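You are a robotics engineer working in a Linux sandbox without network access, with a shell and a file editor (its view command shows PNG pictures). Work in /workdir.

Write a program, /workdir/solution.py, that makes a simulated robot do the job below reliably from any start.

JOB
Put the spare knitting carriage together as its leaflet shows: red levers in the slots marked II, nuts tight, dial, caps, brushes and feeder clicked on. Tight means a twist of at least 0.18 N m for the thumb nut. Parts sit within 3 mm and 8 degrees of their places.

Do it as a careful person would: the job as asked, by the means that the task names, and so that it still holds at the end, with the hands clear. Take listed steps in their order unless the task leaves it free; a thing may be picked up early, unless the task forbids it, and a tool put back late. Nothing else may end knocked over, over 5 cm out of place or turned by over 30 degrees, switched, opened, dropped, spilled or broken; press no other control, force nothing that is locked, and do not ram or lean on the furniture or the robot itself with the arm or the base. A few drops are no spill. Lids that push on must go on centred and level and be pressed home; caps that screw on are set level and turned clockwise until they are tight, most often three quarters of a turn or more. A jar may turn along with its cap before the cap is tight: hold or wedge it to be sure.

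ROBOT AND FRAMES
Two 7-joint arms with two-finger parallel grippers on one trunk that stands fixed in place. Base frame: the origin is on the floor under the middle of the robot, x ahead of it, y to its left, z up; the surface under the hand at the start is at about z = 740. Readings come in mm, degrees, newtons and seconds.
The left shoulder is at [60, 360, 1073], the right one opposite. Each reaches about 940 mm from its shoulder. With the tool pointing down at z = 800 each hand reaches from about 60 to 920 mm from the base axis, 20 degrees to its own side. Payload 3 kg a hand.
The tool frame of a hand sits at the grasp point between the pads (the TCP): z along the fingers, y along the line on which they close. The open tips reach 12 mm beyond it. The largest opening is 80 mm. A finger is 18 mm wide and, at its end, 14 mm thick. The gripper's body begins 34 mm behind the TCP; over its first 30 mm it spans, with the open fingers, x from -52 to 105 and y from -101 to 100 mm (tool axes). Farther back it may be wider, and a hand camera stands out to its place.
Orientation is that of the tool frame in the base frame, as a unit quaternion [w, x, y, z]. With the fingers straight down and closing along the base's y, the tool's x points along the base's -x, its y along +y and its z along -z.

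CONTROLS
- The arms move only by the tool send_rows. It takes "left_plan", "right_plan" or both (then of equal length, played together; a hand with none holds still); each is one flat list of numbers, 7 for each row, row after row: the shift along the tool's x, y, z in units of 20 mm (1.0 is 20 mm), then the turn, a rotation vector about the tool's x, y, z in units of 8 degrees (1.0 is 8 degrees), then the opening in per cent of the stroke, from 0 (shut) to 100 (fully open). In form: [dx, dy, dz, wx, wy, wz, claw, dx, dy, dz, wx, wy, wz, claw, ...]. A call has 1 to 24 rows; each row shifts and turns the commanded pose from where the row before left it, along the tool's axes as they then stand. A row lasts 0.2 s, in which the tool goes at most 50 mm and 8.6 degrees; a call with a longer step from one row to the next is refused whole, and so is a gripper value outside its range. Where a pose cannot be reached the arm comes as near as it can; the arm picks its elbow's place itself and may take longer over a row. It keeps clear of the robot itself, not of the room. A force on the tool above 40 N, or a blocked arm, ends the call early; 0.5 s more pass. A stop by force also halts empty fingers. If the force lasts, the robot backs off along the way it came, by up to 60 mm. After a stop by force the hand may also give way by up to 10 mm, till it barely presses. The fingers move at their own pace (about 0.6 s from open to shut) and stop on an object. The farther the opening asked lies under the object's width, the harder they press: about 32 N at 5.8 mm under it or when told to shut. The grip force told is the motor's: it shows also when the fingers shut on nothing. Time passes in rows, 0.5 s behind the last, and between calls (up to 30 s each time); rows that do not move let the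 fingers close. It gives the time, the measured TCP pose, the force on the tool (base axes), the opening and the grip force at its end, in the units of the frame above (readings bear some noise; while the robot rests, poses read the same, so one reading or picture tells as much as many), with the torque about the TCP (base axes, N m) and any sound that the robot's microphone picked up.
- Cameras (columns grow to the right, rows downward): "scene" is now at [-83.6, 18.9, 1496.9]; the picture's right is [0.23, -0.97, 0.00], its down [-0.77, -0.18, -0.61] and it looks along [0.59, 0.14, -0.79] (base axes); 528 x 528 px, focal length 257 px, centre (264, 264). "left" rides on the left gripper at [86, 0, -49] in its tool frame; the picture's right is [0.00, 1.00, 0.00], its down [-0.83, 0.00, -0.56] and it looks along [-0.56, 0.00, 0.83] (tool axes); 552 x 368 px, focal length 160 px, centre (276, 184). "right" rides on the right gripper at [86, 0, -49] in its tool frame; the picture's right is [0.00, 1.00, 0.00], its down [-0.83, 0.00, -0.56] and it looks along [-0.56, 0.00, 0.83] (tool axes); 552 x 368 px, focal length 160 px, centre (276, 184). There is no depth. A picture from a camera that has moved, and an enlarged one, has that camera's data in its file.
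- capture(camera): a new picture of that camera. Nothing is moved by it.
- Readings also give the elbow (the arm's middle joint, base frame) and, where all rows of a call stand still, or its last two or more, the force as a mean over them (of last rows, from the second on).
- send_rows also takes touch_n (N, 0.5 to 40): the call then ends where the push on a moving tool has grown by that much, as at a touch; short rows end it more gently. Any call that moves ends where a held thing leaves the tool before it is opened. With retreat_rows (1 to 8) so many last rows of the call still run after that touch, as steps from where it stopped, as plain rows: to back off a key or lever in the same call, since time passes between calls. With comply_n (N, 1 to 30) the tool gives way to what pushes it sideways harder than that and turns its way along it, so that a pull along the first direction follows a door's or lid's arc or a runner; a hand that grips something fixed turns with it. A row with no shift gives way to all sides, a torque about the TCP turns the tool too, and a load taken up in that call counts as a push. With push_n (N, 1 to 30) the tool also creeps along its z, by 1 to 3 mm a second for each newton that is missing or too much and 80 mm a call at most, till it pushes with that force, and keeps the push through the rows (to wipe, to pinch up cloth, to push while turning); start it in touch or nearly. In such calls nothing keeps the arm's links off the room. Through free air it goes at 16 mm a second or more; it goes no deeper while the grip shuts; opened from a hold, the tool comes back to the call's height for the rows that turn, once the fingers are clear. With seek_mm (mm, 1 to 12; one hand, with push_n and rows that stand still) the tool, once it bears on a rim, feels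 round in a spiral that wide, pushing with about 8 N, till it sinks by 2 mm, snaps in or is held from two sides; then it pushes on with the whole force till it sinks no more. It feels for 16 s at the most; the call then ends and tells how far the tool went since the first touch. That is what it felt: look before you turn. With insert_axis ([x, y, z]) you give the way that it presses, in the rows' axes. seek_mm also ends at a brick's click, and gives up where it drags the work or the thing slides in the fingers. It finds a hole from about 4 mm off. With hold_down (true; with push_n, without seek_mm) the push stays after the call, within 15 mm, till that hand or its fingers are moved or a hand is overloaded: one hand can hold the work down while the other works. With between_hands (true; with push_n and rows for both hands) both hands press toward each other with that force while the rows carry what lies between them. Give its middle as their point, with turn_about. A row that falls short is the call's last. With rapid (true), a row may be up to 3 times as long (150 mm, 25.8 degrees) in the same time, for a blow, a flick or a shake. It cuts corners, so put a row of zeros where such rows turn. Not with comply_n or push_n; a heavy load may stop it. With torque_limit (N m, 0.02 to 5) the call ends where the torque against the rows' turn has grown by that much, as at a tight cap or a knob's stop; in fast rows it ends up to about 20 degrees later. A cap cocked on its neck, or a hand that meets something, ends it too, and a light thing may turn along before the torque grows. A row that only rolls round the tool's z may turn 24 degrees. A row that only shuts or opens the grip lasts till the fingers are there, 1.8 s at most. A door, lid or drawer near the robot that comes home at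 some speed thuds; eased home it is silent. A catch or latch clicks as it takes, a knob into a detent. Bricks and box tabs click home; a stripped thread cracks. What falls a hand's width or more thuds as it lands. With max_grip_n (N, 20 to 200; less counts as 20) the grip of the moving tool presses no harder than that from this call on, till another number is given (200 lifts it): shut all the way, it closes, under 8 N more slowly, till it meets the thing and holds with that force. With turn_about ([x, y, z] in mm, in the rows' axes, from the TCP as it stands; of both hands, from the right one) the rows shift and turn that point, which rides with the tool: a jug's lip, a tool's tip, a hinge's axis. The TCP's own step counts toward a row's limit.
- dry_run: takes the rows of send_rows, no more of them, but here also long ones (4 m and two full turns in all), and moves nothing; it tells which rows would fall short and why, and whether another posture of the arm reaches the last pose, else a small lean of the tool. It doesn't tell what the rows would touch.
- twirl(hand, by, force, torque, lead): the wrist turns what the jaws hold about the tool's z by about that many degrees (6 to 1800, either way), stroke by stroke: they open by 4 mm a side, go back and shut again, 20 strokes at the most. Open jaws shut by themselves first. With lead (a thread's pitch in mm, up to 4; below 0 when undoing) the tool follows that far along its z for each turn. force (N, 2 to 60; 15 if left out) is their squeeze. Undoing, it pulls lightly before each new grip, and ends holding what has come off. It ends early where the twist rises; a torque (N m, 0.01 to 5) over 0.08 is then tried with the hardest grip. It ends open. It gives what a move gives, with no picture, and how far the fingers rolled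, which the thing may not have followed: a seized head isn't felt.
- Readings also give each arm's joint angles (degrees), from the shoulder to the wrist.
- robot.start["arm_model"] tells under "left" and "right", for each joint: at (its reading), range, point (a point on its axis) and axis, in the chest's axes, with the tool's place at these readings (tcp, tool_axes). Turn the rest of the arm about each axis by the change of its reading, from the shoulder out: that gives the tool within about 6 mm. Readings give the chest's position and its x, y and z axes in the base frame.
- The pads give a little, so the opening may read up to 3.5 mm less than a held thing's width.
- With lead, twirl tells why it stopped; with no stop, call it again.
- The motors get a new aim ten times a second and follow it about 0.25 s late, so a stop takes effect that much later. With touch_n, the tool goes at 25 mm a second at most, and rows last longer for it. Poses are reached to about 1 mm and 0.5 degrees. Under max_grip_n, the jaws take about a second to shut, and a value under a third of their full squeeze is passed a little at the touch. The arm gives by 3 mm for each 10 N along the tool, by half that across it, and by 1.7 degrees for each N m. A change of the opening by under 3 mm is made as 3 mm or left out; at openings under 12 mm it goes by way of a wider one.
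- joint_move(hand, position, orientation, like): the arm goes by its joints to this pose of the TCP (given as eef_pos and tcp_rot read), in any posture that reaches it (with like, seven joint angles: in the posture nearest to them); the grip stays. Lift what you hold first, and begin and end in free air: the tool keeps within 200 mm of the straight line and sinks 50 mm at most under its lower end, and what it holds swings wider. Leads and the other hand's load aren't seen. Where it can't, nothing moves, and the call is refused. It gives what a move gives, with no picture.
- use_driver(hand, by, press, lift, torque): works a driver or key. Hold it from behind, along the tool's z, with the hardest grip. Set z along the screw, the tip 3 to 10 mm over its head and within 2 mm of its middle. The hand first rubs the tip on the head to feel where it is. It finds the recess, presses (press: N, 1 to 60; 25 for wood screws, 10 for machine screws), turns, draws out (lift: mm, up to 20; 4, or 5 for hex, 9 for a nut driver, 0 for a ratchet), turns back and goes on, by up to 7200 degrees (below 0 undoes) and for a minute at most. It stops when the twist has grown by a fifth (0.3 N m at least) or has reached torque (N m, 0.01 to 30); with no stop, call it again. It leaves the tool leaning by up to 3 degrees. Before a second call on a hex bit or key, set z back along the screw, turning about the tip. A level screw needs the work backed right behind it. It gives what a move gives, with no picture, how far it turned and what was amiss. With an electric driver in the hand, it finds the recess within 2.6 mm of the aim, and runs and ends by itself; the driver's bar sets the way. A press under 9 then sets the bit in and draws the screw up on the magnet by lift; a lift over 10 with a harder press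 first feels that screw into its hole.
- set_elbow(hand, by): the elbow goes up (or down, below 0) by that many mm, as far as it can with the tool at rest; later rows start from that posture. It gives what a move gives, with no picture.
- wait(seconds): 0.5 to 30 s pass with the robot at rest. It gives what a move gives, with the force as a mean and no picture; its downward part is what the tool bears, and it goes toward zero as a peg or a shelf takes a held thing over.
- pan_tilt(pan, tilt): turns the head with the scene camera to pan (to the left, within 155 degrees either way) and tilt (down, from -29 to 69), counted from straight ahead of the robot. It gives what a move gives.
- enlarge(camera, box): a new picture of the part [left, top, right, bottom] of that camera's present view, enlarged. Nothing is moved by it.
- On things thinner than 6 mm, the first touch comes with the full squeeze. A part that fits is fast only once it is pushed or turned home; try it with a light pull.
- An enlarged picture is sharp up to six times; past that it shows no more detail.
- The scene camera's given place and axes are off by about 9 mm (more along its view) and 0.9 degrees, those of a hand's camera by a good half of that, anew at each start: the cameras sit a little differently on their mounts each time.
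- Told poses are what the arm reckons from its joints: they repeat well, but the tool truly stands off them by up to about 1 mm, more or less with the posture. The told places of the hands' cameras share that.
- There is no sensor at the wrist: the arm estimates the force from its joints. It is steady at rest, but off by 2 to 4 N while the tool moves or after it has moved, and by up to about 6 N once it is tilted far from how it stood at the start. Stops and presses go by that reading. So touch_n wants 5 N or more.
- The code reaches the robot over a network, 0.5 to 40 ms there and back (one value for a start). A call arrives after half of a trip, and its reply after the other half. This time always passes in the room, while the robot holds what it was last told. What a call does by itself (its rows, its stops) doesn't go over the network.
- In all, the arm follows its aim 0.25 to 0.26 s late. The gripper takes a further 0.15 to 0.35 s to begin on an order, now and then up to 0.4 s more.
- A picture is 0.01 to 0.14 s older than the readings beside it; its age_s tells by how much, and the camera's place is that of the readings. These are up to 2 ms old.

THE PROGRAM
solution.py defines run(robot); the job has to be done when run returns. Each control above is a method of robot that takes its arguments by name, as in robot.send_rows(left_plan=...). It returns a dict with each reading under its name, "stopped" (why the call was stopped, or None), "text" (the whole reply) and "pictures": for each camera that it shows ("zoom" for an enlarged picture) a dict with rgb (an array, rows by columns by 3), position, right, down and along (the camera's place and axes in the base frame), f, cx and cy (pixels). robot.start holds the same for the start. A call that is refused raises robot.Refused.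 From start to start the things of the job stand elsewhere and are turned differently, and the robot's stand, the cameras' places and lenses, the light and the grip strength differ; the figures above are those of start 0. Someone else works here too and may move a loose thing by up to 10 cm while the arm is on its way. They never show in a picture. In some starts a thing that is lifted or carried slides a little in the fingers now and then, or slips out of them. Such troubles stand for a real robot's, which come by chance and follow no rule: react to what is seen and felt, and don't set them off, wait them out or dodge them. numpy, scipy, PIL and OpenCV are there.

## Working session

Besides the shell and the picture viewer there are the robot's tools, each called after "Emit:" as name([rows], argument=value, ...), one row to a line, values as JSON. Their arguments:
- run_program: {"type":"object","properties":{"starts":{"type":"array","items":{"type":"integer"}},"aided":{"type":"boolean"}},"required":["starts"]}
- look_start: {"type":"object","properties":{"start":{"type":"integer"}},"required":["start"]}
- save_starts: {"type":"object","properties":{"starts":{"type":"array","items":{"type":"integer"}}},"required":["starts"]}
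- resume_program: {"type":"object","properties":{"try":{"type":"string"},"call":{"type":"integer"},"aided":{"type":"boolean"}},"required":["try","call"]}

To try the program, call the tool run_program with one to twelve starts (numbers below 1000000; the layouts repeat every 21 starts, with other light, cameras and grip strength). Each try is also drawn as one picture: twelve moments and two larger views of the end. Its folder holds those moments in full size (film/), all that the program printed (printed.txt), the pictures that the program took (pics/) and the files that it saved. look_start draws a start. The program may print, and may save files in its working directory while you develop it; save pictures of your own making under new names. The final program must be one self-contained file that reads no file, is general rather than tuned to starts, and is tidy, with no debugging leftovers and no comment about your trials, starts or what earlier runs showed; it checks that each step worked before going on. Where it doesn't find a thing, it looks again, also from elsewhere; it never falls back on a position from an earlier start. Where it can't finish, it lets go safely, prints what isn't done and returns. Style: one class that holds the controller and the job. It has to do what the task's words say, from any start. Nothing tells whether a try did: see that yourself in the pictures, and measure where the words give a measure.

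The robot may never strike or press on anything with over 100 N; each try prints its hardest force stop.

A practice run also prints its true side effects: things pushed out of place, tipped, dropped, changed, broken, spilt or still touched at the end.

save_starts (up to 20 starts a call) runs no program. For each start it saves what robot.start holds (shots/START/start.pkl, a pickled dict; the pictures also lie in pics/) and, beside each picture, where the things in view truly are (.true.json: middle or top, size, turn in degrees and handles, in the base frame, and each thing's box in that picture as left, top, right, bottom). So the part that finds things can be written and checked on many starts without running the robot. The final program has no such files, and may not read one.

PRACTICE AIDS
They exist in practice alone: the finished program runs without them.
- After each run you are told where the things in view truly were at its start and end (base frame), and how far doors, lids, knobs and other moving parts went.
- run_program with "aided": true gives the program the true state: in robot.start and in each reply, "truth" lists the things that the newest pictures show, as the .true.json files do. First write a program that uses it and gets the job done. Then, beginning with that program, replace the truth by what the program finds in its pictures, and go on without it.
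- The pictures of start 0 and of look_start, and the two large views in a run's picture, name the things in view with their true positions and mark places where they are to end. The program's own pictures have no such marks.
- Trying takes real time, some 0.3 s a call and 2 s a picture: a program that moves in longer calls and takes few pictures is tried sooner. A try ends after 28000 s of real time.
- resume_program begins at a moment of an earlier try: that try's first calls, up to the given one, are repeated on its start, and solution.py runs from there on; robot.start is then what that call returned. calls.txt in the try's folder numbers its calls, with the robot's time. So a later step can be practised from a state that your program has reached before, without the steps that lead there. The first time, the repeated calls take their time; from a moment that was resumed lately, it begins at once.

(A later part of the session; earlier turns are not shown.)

```bash
cd /workdir; cat src/a_geom.py src/b_vision.py
```

```text
import collections
import contextlib
import functools
import itertools

import cv2
import numpy as np
from scipy.spatial import ConvexHull
from scipy.spatial.transform import Rotation


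# ---------------------------------------------------------------- poses (4 x 4 matrices, mm and degrees)

def pose(position=(0, 0, 0), turn=(0, 0, 0)):
    """A pose from a position and a rotation vector."""
    T = np.eye(4)
    T[:3, :3] = Rotation.from_rotvec(turn, degrees=True).as_matrix()
    T[:3, 3] = position
    return T


def flat(x, y, z=0.0, yaw=0.0):
    return pose((x, y, z), (0, 0, yaw))


def inv(T):
    out = np.eye(4)
    out[:3, :3] = T[:3, :3].T
    out[:3, 3] = -T[:3, :3].T @ T[:3, 3]
    return out


def apply(T, points):
    return np.asarray(points, float) @ T[:3, :3].T + T[:3, 3]


def turn_of(T):
    return Rotation.from_matrix(T[:3, :3]).as_rotvec(degrees=True)


def yaw_of(T):
    return float(np.degrees(np.arctan2(-T[0, 1], T[1, 1])))


def tilt_of(T):
    return float(np.degrees(np.arccos(np.clip(T[2, 2], -1, 1))))


def wrap(angle):
    return (angle + 180.0) % 360.0 - 180.0


def unit(v):
    v = np.asarray(v, float)
    return v / np.maximum(np.linalg.norm(v, axis=-1, keepdims=True), 1e-9)


def lifted(T, dz):
    return pose((0, 0, dz)) @ T


def nudged(T, change):
    """T shifted by the first three numbers and turned about its origin by the last three, in its parent's axes."""
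    out = pose(turn=change[3:6]) @ T
    out[:3, 3] = T[:3, 3] + change[:3]
    return out


def turned_about(point, turn):
    return pose(point, turn) @ pose(-np.asarray(point, float))


def between(A, B, share):
    step = inv(A) @ B
    return A @ pose(share * step[:3, 3], share * turn_of(step))


def distance(A, B):
    return float(np.linalg.norm(A[:3, 3] - B[:3, 3]))


def angle_between(A, B):
    return float(np.degrees(np.arccos(np.clip(((A[:3, :3] * B[:3, :3]).sum() - 1) / 2, -1, 1))))


# ---------------------------------------------------------------- shapes

def rect(x0, x1, y0, y1):
    return np.array([[x0, y0], [x1, y0], [x1, y1], [x0, y1]], float)


def circle(radius, x=0.0, y=0.0, sides=36):
    a = np.arange(sides) * 2 * np.pi / sides
    return np.stack([x + radius * np.cos(a), y + radius * np.sin(a)], 1)


def grown(outline, by):
    """A counter-clockwise outline with all its sides moved outward."""
    along = unit(np.roll(outline, -1, 0) - outline)
    out = np.stack([along[:, 1], -along[:, 0]], 1)
    before = np.roll(out, 1, 0)
    return outline + by * (out + before) / (1 + (out * before).sum(1, keepdims=True))


def ring(outline, z):
    return np.column_stack([outline, np.full(len(outline), float(z))])


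def loft(rings, creases=True, solid=True, polarity=0):
    """A surface through a stack of rings: its edges, and its faces if it is a convex solid.

    Edges show where they form the contour; sharp ones also as creases. A polarity of 1 says that the
    surface is darker than what lies beside it.
    """
    rings = np.asarray(rings, float)
    nxt = np.roll(rings, -1, 1)
    side = unit(np.cross(nxt[1:] - rings[:-1], rings[1:] - nxt[:-1]))
    axis = unit(np.cross(rings[0, 1] - rings[0, 0], rings[0, 2] - rings[0, 1]))
    cap = np.broadcast_to(axis, side[:1].shape)
    top = cap if solid else -cap
    a = np.concatenate([rings, rings[:-1]]).reshape(-1, 3)
    b = np.concatenate([nxt, rings[1:]]).reshape(-1, 3)
    n1 = np.concatenate([-cap, side, np.roll(side, 1, 1)]).reshape(-1, 3)
    n2 = np.concatenate([side, top, side]).reshape(-1, 3)
    solids = []
    if solid:
        normals = np.concatenate([side.reshape(-1, 3), [-axis, axis]])
        points = np.concatenate([rings[:-1].reshape(-1, 3), [rings[0, 0], rings[-1, 0]]])
        solids = [dict(normals=normals, offsets=(normals * points).sum(1), corners=rings.reshape(-1, 3))]
    return dict(a=a, b=b, n1=n1, n2=n2, sharp=creases & ((n1 * n2).sum(1) < 0.85),
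                polarity=np.full(len(a), polarity), solids=solids)


def prism(outline, z0, z1, **style):
    return loft([ring(outline, z0), ring(outline, z1)], **style)


def block(outline, z0, z1, bevel, **style):
    """A prism with rounded-off edges."""
    edge = unit(np.roll(outline, -1, 0) - outline)
    cut, inner = (np.stack([corners - by * np.roll(edge, 1, 0), corners + by * edge], 1).reshape(-1, 2)
                  for corners, by in ((outline, bevel), (grown(outline, -0.8 * bevel), bevel / 2)))
    return loft([ring(inner, z0), ring(cut, z0 + bevel), ring(cut, z1 - bevel), ring(inner, z1)],
                **{'creases': False, **style})


def lathe(profile, x=0.0, y=0.0, sides=36, **style):
    return loft([ring(circle(r, x, y, sides), z) for r, z in profile], **style)


def rim(inner, width, z0, z1, lead=0.01, depth=0.01, **style):
    """The wall round a pocket, with a lead-in at its inner edge."""
    outer = grown(inner, width)
    return loft([ring(outer, z0), ring(outer, z1), ring(grown(inner, lead), z1), ring(inner, z1 - depth),
                 ring(inner, z0)], solid=False, **style)


def mark(outline, z):
    """A line on a level face, such as the mouth of a hole."""
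    a = ring(outline, z)
    up = np.tile([0.0, 0.0, 1.0], (len(a), 1))
    return dict(a=a, b=np.roll(a, -1, 0), n1=up, n2=up, sharp=np.ones(len(a), bool),
                polarity=np.zeros(len(a), int), solids=[])


def join(*shapes):
    out = {key: np.concatenate([s[key] for s in shapes]) for key in shapes[0] if key != 'solids'}
    out['solids'] = [solid for s in shapes for solid in s['solids']]
    return out


def without_edges(shape, unwanted):
    """A shape without those edges for whose two ends unwanted(a, b) holds."""
    keep = ~unwanted(shape['a'].T, shape['b'].T)
    return dict(shape, **{key: shape[key][keep] for key in shape if key != 'solids'})


def moved(shape, T):
    R = T[:3, :3]
    solids = [dict(normals=s['normals'] @ R.T, offsets=s['offsets'] + s['normals'] @ R.T @ T[:3, 3],
                   corners=apply(T, s['corners'])) for s in shape['solids']]
    return dict(shape, a=apply(T, shape['a']), b=apply(T, shape['b']), n1=shape['n1'] @ R.T,
                n2=shape['n2'] @ R.T, solids=solids)


def hidden(points, eye, solids, margin):
    """Which points have one of the solids, grown by the margin, between them and the eye."""
    out = np.zeros(len(points), bool)
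    for solid in solids:
        start = points @ solid['normals'].T - solid['offsets'] - margin
        end = solid['normals'] @ eye - solid['offsets'] - margin
        with np.errstate(divide='ignore', invalid='ignore'):
            cross = start / (start - end)
        enter = np.where(start > 0, np.where(end < 0, cross, 2.0), 0.0).max(1)
        leave = np.where((start <= 0) & (end > 0), cross, 1.0).min(1)
        out |= enter < leave
    return out


def visible_edges(shape, eye, count):
    """Up to count points on the edges that the eye sees, as edge numbers and fractions, and which are contour."""
    a, b = shape['a'], shape['b']
    front1 = ((eye - a) * shape['n1']).sum(1) > 0
    front2 = ((eye - a) * shape['n2']).sum(1) > 0
    contour = front1 != front2
    edges = np.flatnonzero(contour | (shape['sharp'] & front1))
    seen_length = np.linalg.norm(np.cross(b[edges] - a[edges], unit(eye - a[edges])), axis=1)
    ends = np.cumsum(seen_length)
    at = (np.arange(count) + 0.5) * ends[-1] / count
    k = np.searchsorted(ends, at)
    edges, fraction = edges[k], 1 - (ends[k] - at) / seen_length[k]
    points = a[edges] + fraction[:, None] * (b[edges] - a[edges])
    keep = ~hidden(points + 0.3 * unit(eye - points), eye, shape['solids'], -0.03)
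    return edges[keep], fraction[keep], contour[edges[keep]]


# ---------------------------------------------------------------- pictures

# Brightness and two colour differences, in which shadows change little.
TONE = np.array([[0.333, 0.333, 0.333], [1.2, -1.2, 0.0], [0.6, 0.6, -1.2]], np.float32)
DIRECTIONS = 12
# Colours against the wood's: red over green, green over blue, and a quarter of the brightness (all logarithmic).
COLOURS = [('wood', (-0.02, -0.03, 0.03)), ('wood', (0.04, 0.03, -0.2)), ('pale', (-0.22, -0.28, 0.1)),
           ('pale', (-0.22, -0.28, -0.04)), ('pale or black', (-0.2, -0.28, -0.18)), ('black', (-0.1, -0.18, -0.33)),
           ('red', (0.68, -0.13, -0.15)), ('orange', (0.36, 0.42, -0.08)), ('yellow', (-0.03, 0.68, -0.03)),
           ('teal', (-0.88, -0.39, -0.1)), ('blue', (-0.54, -0.78, -0.08)), ('green', (-0.7, 0.2, -0.12))]
TINTS = np.float32([tint for _, tint in COLOURS])


def make_view(picture, hand, wood=None):
    """A hand camera's picture with its lens and told pose; screens are solids (camera frame) that block its view."""
    told = pose(picture['position'])
    told[:3, :3] = Rotation.from_matrix(np.column_stack([picture[k] for k in ('right', 'down', 'along')])).as_matrix()
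    return dict(rgb=cv2.GaussianBlur(np.asarray(picture['rgb'], np.float32), (0, 0), 0.8), f=picture['f'],
                centre=np.array([picture['cx'], picture['cy']], float), told=told, turn=np.eye(4), hand=hand,
                wood=wood, screens=[])


def project(view, points):
    """Pixels of points that are given in the camera's frame."""
    return points[..., :2] / np.maximum(points[..., 2:], 1.0) * view['f'] + view['centre']


def pixels_at(image, uv):
    uv = (uv - 0.5).astype(np.float32)
    return cv2.remap(image, uv[..., 0], uv[..., 1], cv2.INTER_LINEAR, borderMode=cv2.BORDER_REPLICATE)


def in_picture(view, uv, border=3):
    height, width = view['rgb'].shape[:2]
    return (uv > border).all(-1) & (uv < [width - border, height - border]).all(-1)


def edge_samples(view, shape, T, count):
    """About count points on the edges that a shape at T (camera frame) shows, with their image normals."""
    eye = inv(T)[:3, 3]
    edges, fraction, contour = visible_edges(shape, eye, count)
    along = shape['b'][edges] - shape['a'][edges]
    points = shape['a'][edges] + fraction[:, None] * along
    seen = apply(T, points)
    uv = project(view, seen)
    tangent = unit(project(view, apply(T, points + 0.05 * unit(along))) - uv)
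    normal = np.stack([tangent[:, 1], -tangent[:, 0]], 1)
    outward = project(view, apply(T, points + 0.05 * (shape['n1'][edges] + shape['n2'][edges]))) - uv
    normal *= np.where((outward * normal).sum(1) < 0, -1, 1)[:, None]
    samples = dict(points=points, uv=uv, normal=normal, contour=contour, polarity=shape['polarity'][edges] * contour,
                   shown=(seen[:, 2] > 15) & in_picture(view, uv), scale=view['f'] / np.maximum(seen[:, 2], 15))
    free = ~hidden(seen, np.zeros(3), view['screens'], 0.6)
    return {key: value[free] for key, value in samples.items()}


def match_edges(view, shape, T, reach, count):
    """The shape's edge points, each with the picture's edge that lies within reach (mm) along its normal."""
    samples = edge_samples(view, shape, T, count)
    match = {key: value[samples['shown']] for key, value in samples.items()}
    if len(match['uv']) == 0:
        return dict(match, found=match['uv'], strength=match['scale'])
    uv, normal = match['uv'], match['normal']
    reach = max(2.0, reach * np.median(match['scale']))
    step = 0.5 if reach <= 6 else 1.0
    offsets = step * np.arange(-np.ceil(reach / step) - 2, np.ceil(reach / step) + 3)
    line = uv[:, None] + offsets[None, :, None] * normal[:, None]
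    tangent = np.stack([-normal[:, 1], normal[:, 0]], 1)[:, None]
    profile = sum(pixels_at(view['rgb'], line + k * tangent) for k in (-2, -1, 0, 1, 2)) / 5
    profile = (profile / (profile.mean(1, keepdims=True) + 40)) @ TONE.T
    slope = (profile[:, 2:] - profile[:, :-2]) / (2 * step)
    strength = np.linalg.norm(slope, axis=2)
    strength[match['polarity'][:, None] * slope[..., 0] < 0] = 0
    middle, offsets = strength[:, 1:-1], offsets[2:-2]
    peak = (middle >= strength[:, :-2]) & (middle > strength[:, 2:])
    k = (peak * np.sqrt(middle) * np.exp(-0.75 * (offsets / reach) ** 2)).argmax(1)
    rows = np.arange(len(uv))
    before, best, after = strength[rows, k], strength[rows, k + 1], strength[rows, k + 2]
    shift = np.clip(0.5 * (before - after) / np.minimum(before - 2 * best + after, -1e-9), -1, 1)
    return dict(match, found=uv + (offsets[k] + step * shift)[:, None] * normal, strength=best * peak[rows, k])


def fit_edges(views, shape, poses_of, sigma, reaches, count=250, first=None):
    """Moves a shape's edges onto those of the pictures.

    poses_of(x) gives the shape's pose in each camera's frame, and x is expected within sigma of zero. The first
    edges may be sought from other poses. Returns x and, for each picture, the share of the edge points that it
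    confirms.
    """
    sigma = np.append(sigma, 0.08)      # the last unknown is how much all contours seem grown
    x = np.zeros(len(sigma))

    def misses(x):
        return np.concatenate([((m['found'] - project(v, apply(T, m['points']))) * m['normal']).sum(1) / m['scale']
                               - x[-1] * m['contour'] for v, T, m in zip(views, poses_of(x[:-1]), matches)])

    for reach in reaches:
        matches = [match_edges(v, shape, T, reach, count) for v, T in zip(views, first or poses_of(x[:-1]))]
        strength = np.concatenate([m['strength'] for m in matches])
        noise = np.hypot(0.12, 0.4 / np.concatenate([m['scale'] for m in matches]))
        crowd = np.concatenate([np.full(len(m['scale']), max(len(m['scale']), 100)) for m in matches])
        trust = np.clip(strength / 0.04, 0, 1) * (strength > 0.008) * 30 / crowd / noise ** 2
        miss = misses(x)
        slope = np.stack([(miss - misses(x + 0.01 * e)) / 0.01 for e in np.eye(len(x))], 1)
        step = np.zeros(len(x))
        for widen in (100 if first else 3, 2, 1.5, 1, 1, 1, 1):
            weight = trust / (1 + ((miss - slope @ step) / (widen * np.maximum(noise, reach / 5))) ** 2)
            step = np.linalg.solve(slope.T @ (weight[:, None] * slope) + np.diag(sigma ** -2),
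                                   slope.T @ (weight * miss) - x / sigma ** 2)
        x, first = x + step, None
    confirmed = (abs(miss - slope @ step) < 2.2 * noise) & (strength > 0.012)
    ends = np.cumsum([len(m['scale']) for m in matches])[:-1]
    return x[:-1], [part.sum() / max(len(part), 30) for part in np.split(confirmed, ends)]


def edge_maps(view, spread):
    """For each direction, how clearly (0 to 255) the picture has such an edge within spread pixels."""
    key = ('edges', spread)
    if key not in view:
        tone = np.log(view['rgb'] + 40) @ TONE.T
        gx, gy = (cv2.Sobel(tone, cv2.CV_32F, *order, scale=0.125) for order in ((1, 0), (0, 1)))
        straight, oblique = (gx * gx - gy * gy).sum(2), 2 * (gx * gy).sum(2)
        strength = np.clip(np.hypot(straight, oblique) ** 0.5 / 0.03 - 0.25, 0, 1)
        angle = 0.5 * np.arctan2(oblique, straight)
        disc = cv2.getStructuringElement(cv2.MORPH_ELLIPSE, (2 * spread + 1, 2 * spread + 1))
        maps = (np.uint8(255.5 * strength * np.cos(angle - k * np.pi / DIRECTIONS) ** 20) for k in range(DIRECTIONS))
        view[key] = np.stack([cv2.blur(cv2.dilate(m, disc), (spread + 1 | 1,) * 2) for m in maps])
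    return view[key]


def colour_mask(view, colour):
    """Which pixels have this colour (255) and which not (0), judged against the table's wood as that camera sees it."""
    if 'colours' not in view:
        log = np.log(view['rgb'] + 8) - view['wood']
        tint = np.stack([log[..., 0] - log[..., 1], log[..., 1] - log[..., 2], 0.25 * log.mean(2)], -1)
        view['colours'] = np.uint8([np.argmin(((row[:, None] - TINTS) ** 2).sum(2), 1) for row in tint])
    if colour not in view:
        view[colour] = np.uint8([255 * (colour in name) for name, _ in COLOURS])[view['colours']]
    return view[colour]


def wood_of(pictures):
    """The table's colour (logarithmic) in pictures that show mostly table."""
    log = np.log(np.concatenate([np.reshape(p, (-1, 3))[::7] for p in pictures]) + 8.0)
    return np.median(log[(log[:, 0] - log[:, 2] > 0.42) & (log[:, 0] - log[:, 1] < 0.6)], 0).astype(np.float32)


def score_shifts(view, camera, shape, T, shifts, step, mask):
    """How well the picture shows a shape at T, moved by each of the shifts (step mm apart).

    Edges count, and so does a contour with the mask's colour inside and not outside.
    """
    local = inv(camera) @ T
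    samples = edge_samples(view, shape, local, 80)
    scale = view['f'] / np.linalg.norm(local[:3, 3])
    maps = edge_maps(view, int(np.clip(round(0.5 * step * scale - 0.7), 0, 12)))
    normal, contour = samples['normal'], samples['contour']
    direction = np.round(np.arctan2(normal[:, 1], normal[:, 0]) * DIRECTIONS / np.pi).astype(int) % DIRECTIONS
    seen, moves = apply(local, samples['points']), shifts @ camera[:3, :3]
    across = normal * (0.5 * step * scale + 1.5)

    def look_up(image, uv, *layer):
        inside = in_picture(view, uv)
        u, v = np.moveaxis((uv * inside[..., None]).astype(int), -1, 0)
        return np.where(inside, image[(*layer, v, u)], 64).mean(1) / 255

    def tint(moves, chosen, side):
        return look_up(mask, project(view, seen[chosen] + moves[:, None]) + side * across[chosen])

    def score(moves):
        edges = look_up(maps, project(view, seen + moves[:, None]), direction)
        return edges if mask is None else 0.6 * edges + 0.4 * (tint(moves, contour, -1) - tint(moves, contour, 1))

    contour, scores, likely = np.flatnonzero(contour), np.zeros(len(shifts)), np.arange(len(shifts))
    if len(contour) < 8:
        return scores
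    if mask is not None and len(shifts) > 30:
        likely = likely[tint(moves, contour[::max(1, len(contour) // 10)], -1) > 0.26]
    for k in range(0, len(likely), 500):
        scores[likely[k:k + 500]] = score(moves[likely[k:k + 500]])
    return scores


def lattice(xs, ys, zs):
    return np.stack(np.meshgrid(xs, ys, zs), -1).reshape(-1, 3).astype(float)


def grid_within(radius, step):
    """Level shifts on a grid, up to a radius."""
    line = step * np.arange(-(radius // step), radius // step + 1)
    shifts = lattice(line, line, [0])
    return shifts[np.linalg.norm(shifts, axis=1) <= radius]


def search_shape(view, camera, shape, colour, places, step, attitudes, most=1):
    """The likeliest poses of a shape, as (score, pose), among the places (step mm apart) and attitudes."""
    mask = colour_mask(view, colour) if colour else None
    size = np.ptp(shape['a'], axis=0).max()
    seen = apply(inv(camera), places + (0, 0, apply(attitudes[0], shape['a'])[:, 2].mean()))
    uv = project(view, seen)
    keep = in_picture(view, uv) & (seen[:, 2] > 15)
    if colour and keep.any():
        window = int(size * view['f'] / np.median(seen[keep, 2])) | 1
        keep[keep] = cv2.blur(mask, (window, window))[tuple(uv[keep].astype(int).T[::-1])] > 12
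    places = places[keep]
    scores, chosen = np.zeros(len(places)), np.zeros(len(places), int)
    cells = np.floor(places[:, :2] / (0.3 * (camera[2, 3] - places[:, 2:]))) @ (1, 1000)
    for cell in np.unique(cells):
        group = np.flatnonzero(cells == cell)
        middle = places[group].mean(0)
        table = np.array([score_shifts(view, camera, shape, pose(middle) @ attitude, places[group] - middle, step, mask)
                          for attitude in attitudes])
        scores[group], chosen[group] = table.max(0), table.argmax(0)
    best = []
    while len(best) < most and len(scores) and scores.max() > 0.2:
        k = scores.argmax()
        best.append((scores[k], pose(places[k]) @ attitudes[chosen[k]]))
        scores[np.linalg.norm(places - places[k], axis=1) < 0.4 * size] = 0
    return best


def seen_from_above(views, area, height):
    """Pictures taken from one place, joined into that of a camera looking straight down with a pixel to the mm."""
    told = views[0]['told']
    above = np.array([[0, 1, 0], [1, 0, 0], [0, 0, -1.0]])
    turn = np.eye(4)
    turn[:3, :3] = told[:3, :3].T @ above
    (x0, x1), (y0, y1) = area
    f, centre = told[2, 3] - height, (told[1, 3] - y0, told[0, 3] - x0)
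    u, v = np.meshgrid(np.arange(y1 - y0) + 0.5 - centre[0], np.arange(x1 - x0) + 0.5 - centre[1])
    rays = apply(turn, np.stack([u, v, np.full(u.shape, f)], -1))
    rgb = np.zeros(u.shape + (3,), np.float32) + np.exp(views[0]['wood']) - 8
    for view in sorted(views, key=lambda view: view['f']):
        uv = project(view, rays)
        inside = in_picture(view, uv, 1)
        rgb[inside] = pixels_at(view['rgb'], uv)[inside]
    return dict(views[0], rgb=rgb, f=f, centre=np.array(centre), turn=turn, screens=[])
```

```bash
cd /workdir; cat src/c_things.py
```

```text
# ---------------------------------------------------------------- the kit (each part: origin on its underside)

def trapezoid(x0, half0, x1, half1, y=0.0):
    return np.array([[x0, y - half0], [x1, y - half1], [x1, y + half1], [x0, y + half0]], float)


def turned_part(radius, z0, z1, chamfer, x=0.0, y=0.0, **style):
    return lathe([(radius, z0), (radius, z1 - chamfer), (radius - chamfer, z1)], x, y, creases=False, **style)


def base_shape():
    """The carriage's base plate: origin at the foot of the centre post, x to the rear, y to the left."""
    def pocket(inner, wall):
        return rim(inner, wall, 0, 3.9, 1.1, 1.3, creases=False, polarity=1)

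    shapes = [mark(rect(-36, 84, -125.7, 125.7), 0), mark(rect(-94, -36, -60, 60), -1), turned_part(4, 0, 41, 1),
              pocket(trapezoid(40.4, 10.3, 67.7, 29.2), 2.95)]
    for side in (1, -1):
        ends = sorted((65.4 * side, 110.6 * side))
        shapes += [pocket(trapezoid(-20.55, 19.9, 8.65, 9.45, 36 * side), 2.95), pocket(rect(-15.1, -2.9, *ends), 2),
                   pocket(rect(-0.1, 12.1, *ends), 2), pocket(rect(52.4, 67.6, *ends), 2.9),
                   turned_part(4, 0, 41, 1, 36, 68 * side), turned_part(3, 0, 14.5, 1, -71, 43 * side)]
    return join(*shapes)


def lever_shape(width):
    half = width / 2
    return join(block(rect(-half, half, -22, 22), 0, 5.6, 0.6), block(rect(-half, half, 9, 21), 5.6, 32, 1.2))


def cover_shape():
    return join(prism(rect(-36, 84, -90, 90), 20.5, 23.3), prism(rect(-36, -33, -90, 90), 0, 20.5),
                prism(rect(81, 84, -90, 90), 0, 20.5), block(rect(30, 44, -24, 24), 23.3, 38, 2),
                rim(rect(59.4, 78.6, -9.6, 9.6), 2.5, 23.3, 27), mark(trapezoid(-34, 3.9, -27.3, 0.1), 23.3),
                *[mark(circle(4.7, x, y), 23.3) for x, y in ((0, 0), (36, 68), (36, -68))])


def handle_shape():
    shapes = [moved(lathe([(8.8, -31), (8.8, 31)], sides=24, creases=False), pose((0, 0, 43.6), (-90, 0, 0)))]
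    for side in (1, -1):
        shapes += [prism(rect(-12, 12, *sorted((34 * side, 80 * side))), 0, 7.3), mark(circle(4.8, 0, 68 * side), 7.3),
                   lathe([(5.2, 7.3), (5.2, 32)], 0, 42 * side, creases=False)]
    return join(*shapes)


def sinker_shape():
    half = np.array([[6, 60], [-15.3, 101.2], [-32, 98.8], [-40.8, 88]])
    plain = dict(creases=False)
    plate = join(prism(np.concatenate([half, half[::-1] * [1, -1]]), 0, 2, **plain),
                 prism(rect(6, 15, -60, 60), 0, 2, **plain))
    return join(without_edges(plate, lambda a, b: (a[0] == 6) & (b[0] == 6)),
                prism(rect(13, 15, -60, 60), 2, 14, **plain), *[mark(circle(3.7, 0, y), 2) for y in (43, -43)],
                turned_part(4, 2, 11, 1.2, -26, 0), *[turned_part(3, 2, 11, 1.2, -24, y) for y in (81, -81)])


def grip(x, y, yaw, width, face, tips=None, skew=0):
    """A way to hold a part: where, the hand's yaw, the width between the pads and the heights that they may touch.

    Tips is the fingertips' height for fitting the part; without it the grip only serves for fetching, for which
    the hand may also be askew by so many degrees. Without either, it only serves for a part that has fallen over.
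    """
    return [dict(at=(x, y), yaw=yaw + turn, width=width, face=face, tips=tips, skew=skew) for turn in (0, 180)]


def round_grip(width, face, tips):
    return grip(0, 0, 0, width, face, tips)[:1] + grip(0, 0, ROUND / 2, width, face)[:1]


def points_on(shape, gap=5.0):
    """Points along all of a shape's edges."""
    points = np.concatenate([np.linspace(a, b, int(np.linalg.norm(b - a) / gap) + 2) for a, b in zip(shape['a'], shape['b'])])
    return points[np.unique(np.round(points / 2), axis=0, return_index=True)[1]]


def kind(shape, colour, grips, spin=360, ends='unlike'):
    """A kind of part, which looks the same when turned by spin degrees.

    Its upper and lower ends are 'unlike', 'alike', or alike but that the lower one is 'bored'. Centre is its centre
    of mass, and sag is how far it may sink in the fingers.
    """
    size, hulls = np.ptp(shape['a'], axis=0).max(), [ConvexHull(solid['corners']) for solid in shape['solids']]
    return dict(shape=shape, colour=colour, grips=grips, spin=spin, ends=ends, size=size, sag=12 + size / 15,
                middle=(shape['a'].min(0) + shape['a'].max(0)) / 2, cloud=points_on(shape),
                centre=np.average([hull.points.mean(0) for hull in hulls], 0, [hull.volume for hull in hulls]))


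ROUND = 15
KINDS = {
    'stitch cam': kind(block(trapezoid(-14, 19, 14, 9), 0, 15, 0.65), 'orange',
                       grip(0, 0, 90, 28, (2, 15), 6, 24) + grip(-11, 0, 0, 37.5, (2, 15), None, 8), ends='alike'),
    'raising cam': kind(block(trapezoid(-13, 28, 13, 10), 0, 15, 0.5), 'yellow',
                        grip(0, 0, 90, 26, (2, 15), 6, 24) + grip(-11, 0, 0, 55, (2, 15), None, 8), ends='alike'),
    'hold lever': kind(lever_shape(11), 'red',
                       grip(0, 15, 0, 12, (12, 31), 17, 40) + grip(0, 15, 90, 11, (12, 31), 17, 40)),
    'slip lever': kind(lever_shape(14), 'teal',
                       grip(0, 15, 0, 12, (12, 31), 17, 40) + grip(0, 15, 90, 14, (12, 31), 17, 40)),
    'cover': kind(cover_shape(), 'pale', grip(37, 0, 0, 48, (25.5, 38), 25.5) + grip(37, 0, 90, 14, (28.5, 38), 28.5)),
    'tripper': kind(join(block(rect(-9, 9, -9, 9), 0, 18, 0.6),
                         prism(trapezoid(9, 4.8, 25, 1.5), 9.1, 14.9, creases=False)), 'blue',
                    grip(0, 0, 0, 18, (2, 18), 6, 32) + grip(8, 0, 90, 34, (3, 13), None, 8)),
    'ring': kind(join(turned_part(26, 0, 8, 0.9), mark(circle(4.5), 8)), 'teal', round_grip(52, (1.5, 8), 2.2), ROUND,
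                 'alike'),
    'dial': kind(turned_part(22, 0, 17, 1.3), 'pale', round_grip(44, (2, 17), 5), ROUND, 'bored'),
    'handle': kind(handle_shape(), 'pale', grip(0, 0, 90, 17.6, (31, 52), 34.6, 24)[:1]
                   + grip(0, 21, 90, 17.6, (31, 52), None, 24) + grip(0, 66, 90, 24, (1.5, 7), None, 16)
                   + grip(0, 42, 0, 10.4, (10, 30), None, None) + grip(0, 57, 0, 46, (0.5, 7), None, None), 180),
    'cap': kind(turned_part(9, 0, 16, 1.35, polarity=1), 'black', round_grip(18, (2, 16), 4), ROUND, 'bored'),
    'sinker plate': kind(sinker_shape(), 'pale', grip(-26, 0, 0, 8, (3.2, 11), 3.2) + grip(-26, 0, 45, 8, (3.2, 11))
                         + grip(-26, 0, -45, 8, (3.2, 11))),
    'nut': kind(join(lathe([(8.05, 0), (8.05, 6.85)], creases=False), turned_part(13, 6.85, 20, 1),
                     mark(circle(3.3), 20)), 'pale', round_grip(26, (4, 20), 11), ROUND),
    'feeder': kind(join(turned_part(10, 0, 18, 1.15), lathe([(4.46, 18), (8.1, 27)]), mark(circle(2.8), 27)),
                   'green', round_grip(20, (2, 18), 5), ROUND),
    'brush': kind(join(lathe([(16.75, 0.6), (16.75, 3.7)], creases=False), turned_part(8, 3.7, 18.7, 1.5)), 'pale',
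                  round_grip(16, (6, 18), 6), ROUND),
}
BASE = base_shape()
BASE_HEIGHT = 22.0
LEAFLET = moved(prism(rect(0, 296, -214, 214), -1, 0, creases=False), pose(turn=(0, -62, 0)))
LEAFLET_FOOT = without_edges(moved(prism(rect(0, 140, -214, 214), -1, 0, creases=False), pose(turn=(0, -62, 0))),
                             lambda a, b: (a[2] > 50) & (b[2] > 50))
# What the hands keep clear of: the base on its board, the wall behind it, and the leaflet with its box.
WALL = 353
BOARD = prism(rect(-106, 96, -138, 138), -BASE_HEIGHT, -1)
BASE_BULK = join(BASE, BOARD, prism(rect(-22, 70, -114, 114), 0, 4), prism(rect(-48, 97, -139, 139), -BASE_HEIGHT, 0),
                 prism(rect(0, 28, -168, 168), -BASE_HEIGHT, -12), prism(rect(WALL, 600, -1100, 1100), 0, 900))
LEAFLET_BULK = join(*[prism(rect(x, 230, -216, 216), 0, (x + 3) * np.tan(np.radians(62))) for x in range(-2, 140, 3)])
# Left of the base stand the sinker plate's wooden rest and, beyond this many mm, another kit.
REST_ZONE, REST_HEIGHT = ring(rect(-240, -90, 70, 420), 0), 12
OTHER_KIT = 520


def grounded(name, T):
    """A part's pose, shifted so that it stands on the ground with its middle over the origin."""
    lowest = min(apply(T, KINDS[name]['shape']['a'])[:, 2].min(), T[2, 3])
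    return pose(-np.append(apply(T, KINDS[name]['middle'])[:2], lowest)) @ T


def lying(name, up):
    """The pose of a part on the ground with this direction of its own pointing up."""
    axis = unit(np.cross(up, (0, 0, 1)) + (1e-6, 0, 0))
    return grounded(name, pose(turn=axis * np.degrees(np.arccos(np.clip(unit(up)[2], -1, 1)))))


def settled(name, T):
    """Where a part that is let go at T comes to rest, if it only tips about the y axis."""
    x, _, z = T[:3, :3] @ (KINDS[name]['shape']['a'] - KINDS[name]['centre']).T

    def height(angle):
        return (x * np.sin(np.radians(angle)) - z * np.cos(np.radians(angle))).max()

    angle, step = 0, min((1, -1), key=height)
    while height(angle + step) < height(angle):
        angle += step
    return grounded(name, pose(turn=(0, angle, 0)) @ T)


def pushed(name, T, height):
    """How a part at T lies after a push along x at this height over the ground: it slides or else tips over."""
    T = grounded(name, T)
    points, (x, _, z) = apply(T, KINDS[name]['cloud']), apply(T, KINDS[name]['centre'])
    stance = points[points[:, 2] < 2, 0].max() - x
    return T if stance > 0.45 * height else settled(name, pose(turn=(0, np.degrees(np.arctan2(stance, z)) + 8, 0)) @ T)


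def turnings_due(name, T):
    """About how often a part at T has to be turned before it is upright."""
    tilt = min(tilt_of(T), 180 - tilt_of(T)) if KINDS[name]['ends'] == 'alike' else tilt_of(T)
    return int(tilt > 25) + int(tilt > 130)


@functools.cache
def resting(name):
    """The poses in which a part can lie on the ground, upright first."""
    part = KINDS[name]
    faces = ConvexHull(part['shape']['a'] - part['centre']).equations
    feet = -faces[:, 3:] * faces[:, :3]
    stable = faces[((feet @ faces[:, :3].T + faces[:, 3]).max(1) < 0.03) & (-faces[:, 3] < 2 * part['middle'][2])]
    ups, poses = [], []
    for up in [(0, 0, 1), *-stable[np.argsort(-stable[:, 3]), :3]]:
        if all(np.dot(up, other) < 0.9 for other in ups):
            ups += [apply(flat(0, 0, 0, yaw), up) for yaw in range(0, 360, part['spin'])]
            poses.append(lying(name, up))
    return poses


@functools.cache
def attitudes(name, fallen=False, leaning=False):
    """Poses to try for a part over the origin: upright at any yaw, also fallen over, also leaning on something."""
    part, poses = KINDS[name], []
    gap, lean = (15, 28) if part['size'] < 100 else (6, 12)
    leans = [(0, 0)] + list(circle(lean, sides=6)) * leaning
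    for T, (x, y) in itertools.product(resting(name)[:None if fallen else 1], leans):
        T = turned_about(apply(T, part['middle']), (x, y, 0)) @ T
        span = part['spin'] if abs(T[2, 2]) > 0.999 else 360
        if part['spin'] != ROUND or all(abs(tilt_of(T) - tilt_of(other)) > 10 for other in poses):
            poses += [flat(0, 0, 0, yaw) @ T for yaw in range(0, span, gap)]
    return poses


def middle_of(thing):
    return apply(thing['pose'], KINDS[thing['kind']]['middle'])


def cloud_of(thing):
    return apply(thing['pose'], KINDS[thing['kind']]['cloud'])


def solids_of(things):
    return [solid for thing in things for solid in moved(KINDS[thing['kind']]['shape'], thing['pose'])['solids']]


def footprint(thing):
    return cv2.convexHull(cloud_of(thing)[:, :2].astype(np.float32))


def misplacement(name, T, goal):
    """How far a part at T is from its goal, as a share of the 3 mm and 8 degrees that are allowed."""
    spin = KINDS[name]['spin']
    turn = min(angle_between(T @ flat(0, 0, 0, yaw), goal) for yaw in range(0, 360, 2 if spin == ROUND else spin))
    return max(distance(T, goal) / 3, turn / 8)


def overlap(one, other):
    """Whether two things, as they were seen, would take up the same place."""
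    return cv2.intersectConvexConvex(footprint(one), footprint(other))[0] > 60


def leaflet_steps(slot):
    """The leaflet's steps, given the x of the slots marked II.

    Each has a part and its place on the base or on an earlier part, the height above that place at which the part
    first meets its guides, and the pin that it goes over, if one shows. A nut's place is the top of its thread.
    """
    def step(name, on, x, y, z, yaw, entry, how='lay', pin=None):
        return dict(kind=name, on=on, place=flat(x, y, z, yaw), entry=entry, how=how, pin=pin)

    def pin_top(radius, top, chamfer):
        return without_edges(turned_part(radius, top - 8, top, chamfer), lambda a, b: a[2] + b[2] < 2 * top - 15)

    post, stud = pin_top(4, 9, 1), pin_top(3, 6.5, 1)
    return [step('stitch cam', 'base', -6, 36, 0, 0, 4), step('stitch cam', 'base', -6, -36, 0, 0, 4),
            step('raising cam', 'base', 54, 0, 0, 180, 4),
            step('hold lever', 'base', slot, 88, 0, 0, 4), step('hold lever', 'base', slot, -88, 0, 180, 4),
            step('slip lever', 'base', 60, 88, 0, 0, 4), step('slip lever', 'base', 60, -88, 0, 180, 4),
            step('cover', 'base', 0, 0, 0, 0, 21),
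            step('tripper', 'cover', 69, 0, 24, 0, 4), step('ring', 'base', 0, 0, 24, 0, 18),
            step('dial', 'base', 0, 0, 32, 0, 10, 'click'),
            step('handle', 'base', 36, 0, 24, 0, 18),
            *[step('cap', 'base', 36, y, 32, 0, 10, 'click', post) for y in (68, -68)],
            step('sinker plate', 'base', -71, 0, 0, 0, 15),
            *[step('nut', 'base', -71, y, 8, 0, 7, 'screw', stud) for y in (-43, 43)],
            step('feeder', 'sinker plate', -26, 0, 2, 0, 10, 'click', turned_part(4, 0, 9, 1.2)),
            *[step('brush', 'sinker plate', -24, y, 2, 0, 10, 'click', turned_part(3, 0, 9, 1.2)) for y in (81, -81)]]


SLOTS = (-9, 6)     # x of the two slots for a hold lever
THREAD = 6.0        # how far a nut runs down its stud, a mm to the turn
NUT_TIPS = 15.5     # how high over the base the fingertips stay on a nut, to clear the sinker plate's flange
NUT_CLEAR, NUT_LIGHT = 33.0, 21.0       # openings at which the fingers pass round a nut, and hold it lightly
TIGHT = 0.22        # N m; 0.18 are asked for, and the reading is noisy


# ---------------------------------------------------------------- the robot's hands

HANDS = ('left', 'right')
DOWN = np.diag([-1.0, 1.0, -1.0, 1.0])
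WRIST_MIDDLE = {'left': -45, 'right': 45}
WRIST = np.array([(x, y, z) for x, z in circle(56, -88, -207, 12) for y in range(-100, 101, 20)])


def hand_pose(position, yaw, pitch=0.0):
    """Fingers down; at yaw 0 they close along y and the camera is on the near side. Pitch raises the camera."""
    return pose(position, (0, 0, yaw)) @ pose(turn=(0, pitch, 0)) @ DOWN


def hand_pieces(opening):
    """The gripper in its tool frame, as stacks of (outline, z); the camera's own housing comes last."""
    pieces = []
    for side in (1, -1):
        def section(half_x, inner, outer, z):
            return rect(-half_x, half_x, *sorted((side * (opening / 2 + inner), side * (opening / 2 + outer)))), z
        pieces += [[section(9, 0, 15, -6.5), section(9, 0, 15, 12)],
                   [section(10.5, 7, 26, -22), section(9, 9, 16, -6.5)],
                   [section(11, 7, 26, -35), section(10.5, 7, 26, -22)]]
    return pieces + [[(rect(-24, 24, -101, 101), -55), (rect(-15, 15, -101, 101), -34.5)],
                     [(rect(-31, 31, -101, 101), -115), (rect(-24, 24, -101, 101), -55)],
                     [(rect(-54, -24, -17, 17), -88), (rect(-54, -24, -17, 17), -48)],
                     [(rect(-36, 36, -101, 101), -158), (rect(-33, 33, -101, 101), -115)],
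                     [(circle(56, sides=12), -280), (circle(54, sides=12), -102)],
                     [(rect(24, 112, -17, 17), -115), (rect(72, 112, -17, 17), -48)]]


@functools.cache
def hand_shape(opening):
    """What of the gripper can hide things from its camera."""
    return join(*[loft([ring(*level) for level in piece]) for piece in hand_pieces(opening)[:7]])


@functools.cache
def hand_cloud(opening):
    """Points all over the gripper, closest on the fingers."""
    points = []
    for (top, z0), (bottom, z1) in hand_pieces(opening):
        gap = 3.0 if z1 > -30 else 7.0 if z1 > -100 else 20.0
        low = ring(bottom, z1)
        outlines = [ring(top, z0) * t + low * (1 - t) for t in np.linspace(0, 1, int((z1 - z0) / gap) + 2)]
        outlines += [low.mean(0) * t + low * (1 - t) for t in np.linspace(0, 1, int(np.ptp(bottom, 0).min() / gap) + 2)]
        for outline in outlines:
            for a, b in zip(outline, np.roll(outline, -1, 0)):
                points.append(np.linspace(a, b, int(np.linalg.norm(b - a) / gap) + 1, endpoint=False))
    return np.concatenate(points)


def shoulder(hand):
    return np.array([60.0, 360.0 if hand == 'left' else -360.0, 1073.0])


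def arm_posture(hand, T):
    """With the arm in one plane and its tool at T: the mm it could still stretch, and its wrist's bend and roll."""
    x, y, z = T[:3, :3].T @ (T[:3, 3] - shoulder(hand))
    out, down = np.hypot(x, y) - 88, z - 207
    span = np.hypot(out, down)
    forearm = np.arctan2(down, out) + np.arccos(min((span ** 2 + 392.8 ** 2 - 326.6 ** 2) / (2 * 392.8 * span), 1))
    return 719.4 - span, 77.9 - np.degrees(forearm), wrap(np.degrees(np.arctan2(-y, -x)) - WRIST_MIDDLE[hand])


def spare_reach(hand, T):
    return arm_posture(hand, T)[0]


def wrist_cloud(hand, T):
    """Points (tool frame) on the arm's wrist, which stands off the tool's axis toward the shoulder."""
    x, y = unit((T[:3, :3].T @ (T[:3, 3] - shoulder(hand)))[:2])
    return WRIST @ np.array([[x, y, 0], [-y, x, 0], [0, 0, 1]])


def wrist_roll(hand, T):
    """The hand's roll, counted from the middle of the wrist's range, and its lean as a level rotation vector."""
    x, y, z, w = Rotation.from_matrix((T @ DOWN)[:3, :3]).as_quat()
    yaw = np.degrees(2 * np.arctan2(z, w))
    roll = arm_posture(hand, T)[2]
    return roll + wrap(yaw - middle_yaw(hand, T[:3, 3]) - roll), turn_of(T @ DOWN @ flat(0, 0, 0, -yaw))


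def middle_yaw(hand, position):
    way = position - shoulder(hand)
    return np.degrees(np.arctan2(way[1], way[0])) + WRIST_MIDDLE[hand]


def rolls(angle, opening):
    """Rows that bring the fingers to an opening and then roll the tool by an angle."""
    count, rest = int(np.ceil(abs(angle) / 23.5)), [[0, 0, 0, 0, 0, 0, opening / 0.8]]
    return rest + [[0, 0, 0, 0, 0, angle / count / 8, opening / 0.8] for _ in range(count)] + rest


def slid(held, change):
    """A held part's pose in the tool's frame, shifted and turned about the middle of the pads."""
    return pose(change[:3]) @ turned_about((0, 0, 5), change[3:]) @ held


RELEASE = 8.0       # by how much the fingers open to let a fitted part go
# The hand's pitch as it takes a fallen part and as it sets it down.
TURNINGS = ([pair[::order] for pair in ((-28, 48), (-22, 44), (-12, 48), (-28, 30)) for order in (1, -1)]
            + [(0, 48), (15, -28), (0, -28)] + [(pitch, pitch) for pitch in (0, 15, -15, 28, -28, 44)])
PUSH = 22.0         # how far the fingertips push a part that they cannot take


def hold_at(name, way, pitch, roll, skew, fetching):
    """A grip with the hand at these angles, or None if the pads would miss the part.

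    Hold is the tool's pose in the part's frame, and drift is how the closing fingers move the part.
    """
    T = flat(0, 0, 0, way['yaw'] + skew) @ pose(turn=(roll, 0, 0)) @ hand_pose((0, 0, 0), 0, pitch)
    opening = way['width'] + 14 + 0.25 * abs(skew) + 0.4 * abs(roll)
    tips = apply(T, ring(rect(-9, 9, -way['width'] / 2, way['width'] / 2), 12))[:, 2]
    outer = apply(T, ring(rect(-9, 9, -opening / 2 - 15, opening / 2 + 15), 12))[:, 2]
    z = max((way['face'][0] if fetching else way['tips']) - tips.min(), 1.5 - outer.min())
    if opening > 80 or roll and z + max(tips[:2].min(), tips[2:].min()) > way['face'][1] - 6:
        return None
    pad, spin = apply(T, (0, 0, 3 if abs(pitch) < 20 else 6)), KINDS[name]['spin']
    cost = ((0.3 if fetching else 0.9) * abs(pitch) + (0.4 if name == 'handle' else 1.2) * abs(roll) + 0.4 * abs(skew)
            + (6 + 0.2 * way['at'][1]) * (way['tips'] is None and spin != ROUND))
    return dict(hold=pose((*(way['at'] - pad[:2]), z)) @ T, drift=turned_about((*way['at'], 0), (0, 0, skew)),
                angles=(pitch, roll, skew),  #DEV
                width=way['width'], opening=opening, cost=cost, spin=spin, release=np.eye(4), rest=np.eye(4))


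def tight_holds(plain, high):
    """Variants of a hold for tight places: narrow, higher up, or beside the part so that a finger draws it in."""
    hold, opening, cost = plain['hold'], plain['opening'], plain['cost']
    for up in (0, high):
        for ahead in (0, 5, -5) if tilt_of(hold @ DOWN) < 20 else (0,):
            yield dict(plain, hold=lifted(hold, up) @ pose((ahead, 0, 0)), opening=opening - 7,
                       angles=plain['angles'] + (up, ahead),  #DEV
                       cost=cost + 10 + abs(ahead))
    for aside, up in itertools.product((12, -12, 24, -24), (0, high / 2)):
        if opening + 2 * abs(aside) - 4 <= 80:
            yield dict(plain, hold=lifted(hold, up) @ pose((0, aside, 0)), opening=opening + 2 * abs(aside) - 4,
                       angles=plain['angles'] + (up, 0, aside),  #DEV
                       drift=pose(aside * hold[:3, 1]) @ plain['drift'], cost=cost + 10 + 0.6 * abs(aside) + up)


@functools.cache
def holds(name, fetching):
    """The ways to have the hand on an upright part, cheapest first.

    A part that is only fetched may be held low, with the hand leaning far and not square to its faces.
    """
    out, most_roll = [], 35 if name == 'handle' else 21
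    for way in KINDS[name]['grips']:
        angles = []
        if fetching and way['skew'] is not None:
            angles = itertools.product((0, 15, -15, 28, -28, 37, 44, 50), range(-most_roll, most_roll + 1, 7),
                                       range(-way['skew'], way['skew'] + 1, 8))
        elif way['tips'] is not None:
            angles = [(pitch, 0, 0) for pitch in ((0,) if name == 'nut' else (0, 8, -8, 16, -16))]
        for pitch, roll, skew in angles:
            plain = hold_at(name, way, pitch, roll, skew, fetching)
            if plain:
                out.append(plain)
                if fetching and not roll and KINDS[name]['size'] < 100:
                    out += tight_holds(plain, max(0, way['face'][1] - way['face'][0] - 5 - abs(pitch) / 10))
    return sorted(out, key=lambda way: way['cost'])


def passes(name, T, way):
    """Whether the open hand can come down into this hold on a part at T without meeting the part itself."""
    cloud = apply(way['hold'], hand_cloud(round(way['opening'])))
    return not hidden(cloud, 1e4 * T[2, :3], KINDS[name]['shape']['solids'], 0).any()


def deepest_bite(way, hand, poses, opening):
    """Where (grip's frame) a hand that is turned so gets most of the part between its pads, and how much that is.

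    The fingertips have to clear the ground with the grip's frame at each of the poses.
    """
    low, high = way['face']
    places = lattice(np.arange(-15, 15.1), [0], np.arange(low - 10, high + 15))
    tips = apply(hand, ring(rect(-9, 9, -opening / 2 - 15, opening / 2 + 15), 12)) + places[:, None]
    clear = np.min([apply(T, tips)[..., 2].min(1) for T in poses], 0) > 1.3
    if low > 5:     # the part may be wider below the face
        clear &= places[:, 2] + apply(hand, lattice([-9, 9], [0], [-6.5, 12]))[:, 2].min() > low - 2
    x, _, z = np.moveaxis((lattice([0], [0], np.arange(low, high)) - places[:, None]) @ hand[:3, :3], -1, 0)
    bite = np.clip(np.minimum(9 - abs(x), 9 - abs(z - 3)), 0, 4).sum(1) * clear
    return places[bite.argmax()], bite.max()


@functools.cache
def turning_holds(name, up):
    """Ways to hold a part that has fallen over, and to set it down nearer upright or else just as it lies.

    Up is the direction of its own that points up. Release is its pose as it is let go, and rest what it falls to.
    """
    part, T, out = KINDS[name], lying(name, up), []
    grips, most_roll, spins, free_spin = part['grips'], 0.42, range(0, 360, part['spin']), 360
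    if part['spin'] == ROUND:
        grips, most_roll, spins = grips[:1], 0.1, np.degrees(np.arctan2(up[1], up[0])) + np.array([0, 180])
        free_spin = ROUND if up[2] < -0.98 else 360
    for way, spin, (take, put) in itertools.product(grips, spins, TURNINGS):
        frame = flat(0, 0, 0, spin) @ flat(*way['at'], 0, way['yaw'])
        x, roll, z = (T @ frame)[2, :3]
        lean = np.degrees(np.arctan2(-x, z))
        left = 0 if 0 <= lean / (take - put or 1e-9) <= 1 else wrap(lean + put - take)
        release = grounded(name, pose(turn=(0, left, 0)) @ inv(frame))
        rest = settled(name, pose(turn=(0, 3.5 * np.sign(take - put), 0)) @ release)
        if abs(roll) > most_roll or take != put and turnings_due(name, rest) >= turnings_due(name, T):
            continue
        hand = hand_pose((0, 0, 0), 0, take - lean)
        place, bite = deepest_bite(way, hand, (T @ frame, release @ frame), way['width'] + 14)
        for gap in (14, 8, 26) if bite > 8 else ():
            cost = (18 + 30 * turnings_due(name, rest) + 0.4 * angle_between(release, rest) + 30 * abs(roll)
                    + 0.05 * abs(take) + 60 / bite + 50 / way['width'] + 0.5 * abs(gap - 14))
            out.append(dict(hold=frame @ pose(place) @ hand, drift=np.eye(4), width=way['width'], cost=cost,
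                            angles=(take, put, left, tilt_of(rest), bite, gap),  #DEV
                            opening=min(way['width'] + gap, 80), spin=free_spin, release=release, rest=rest))
    return out
```

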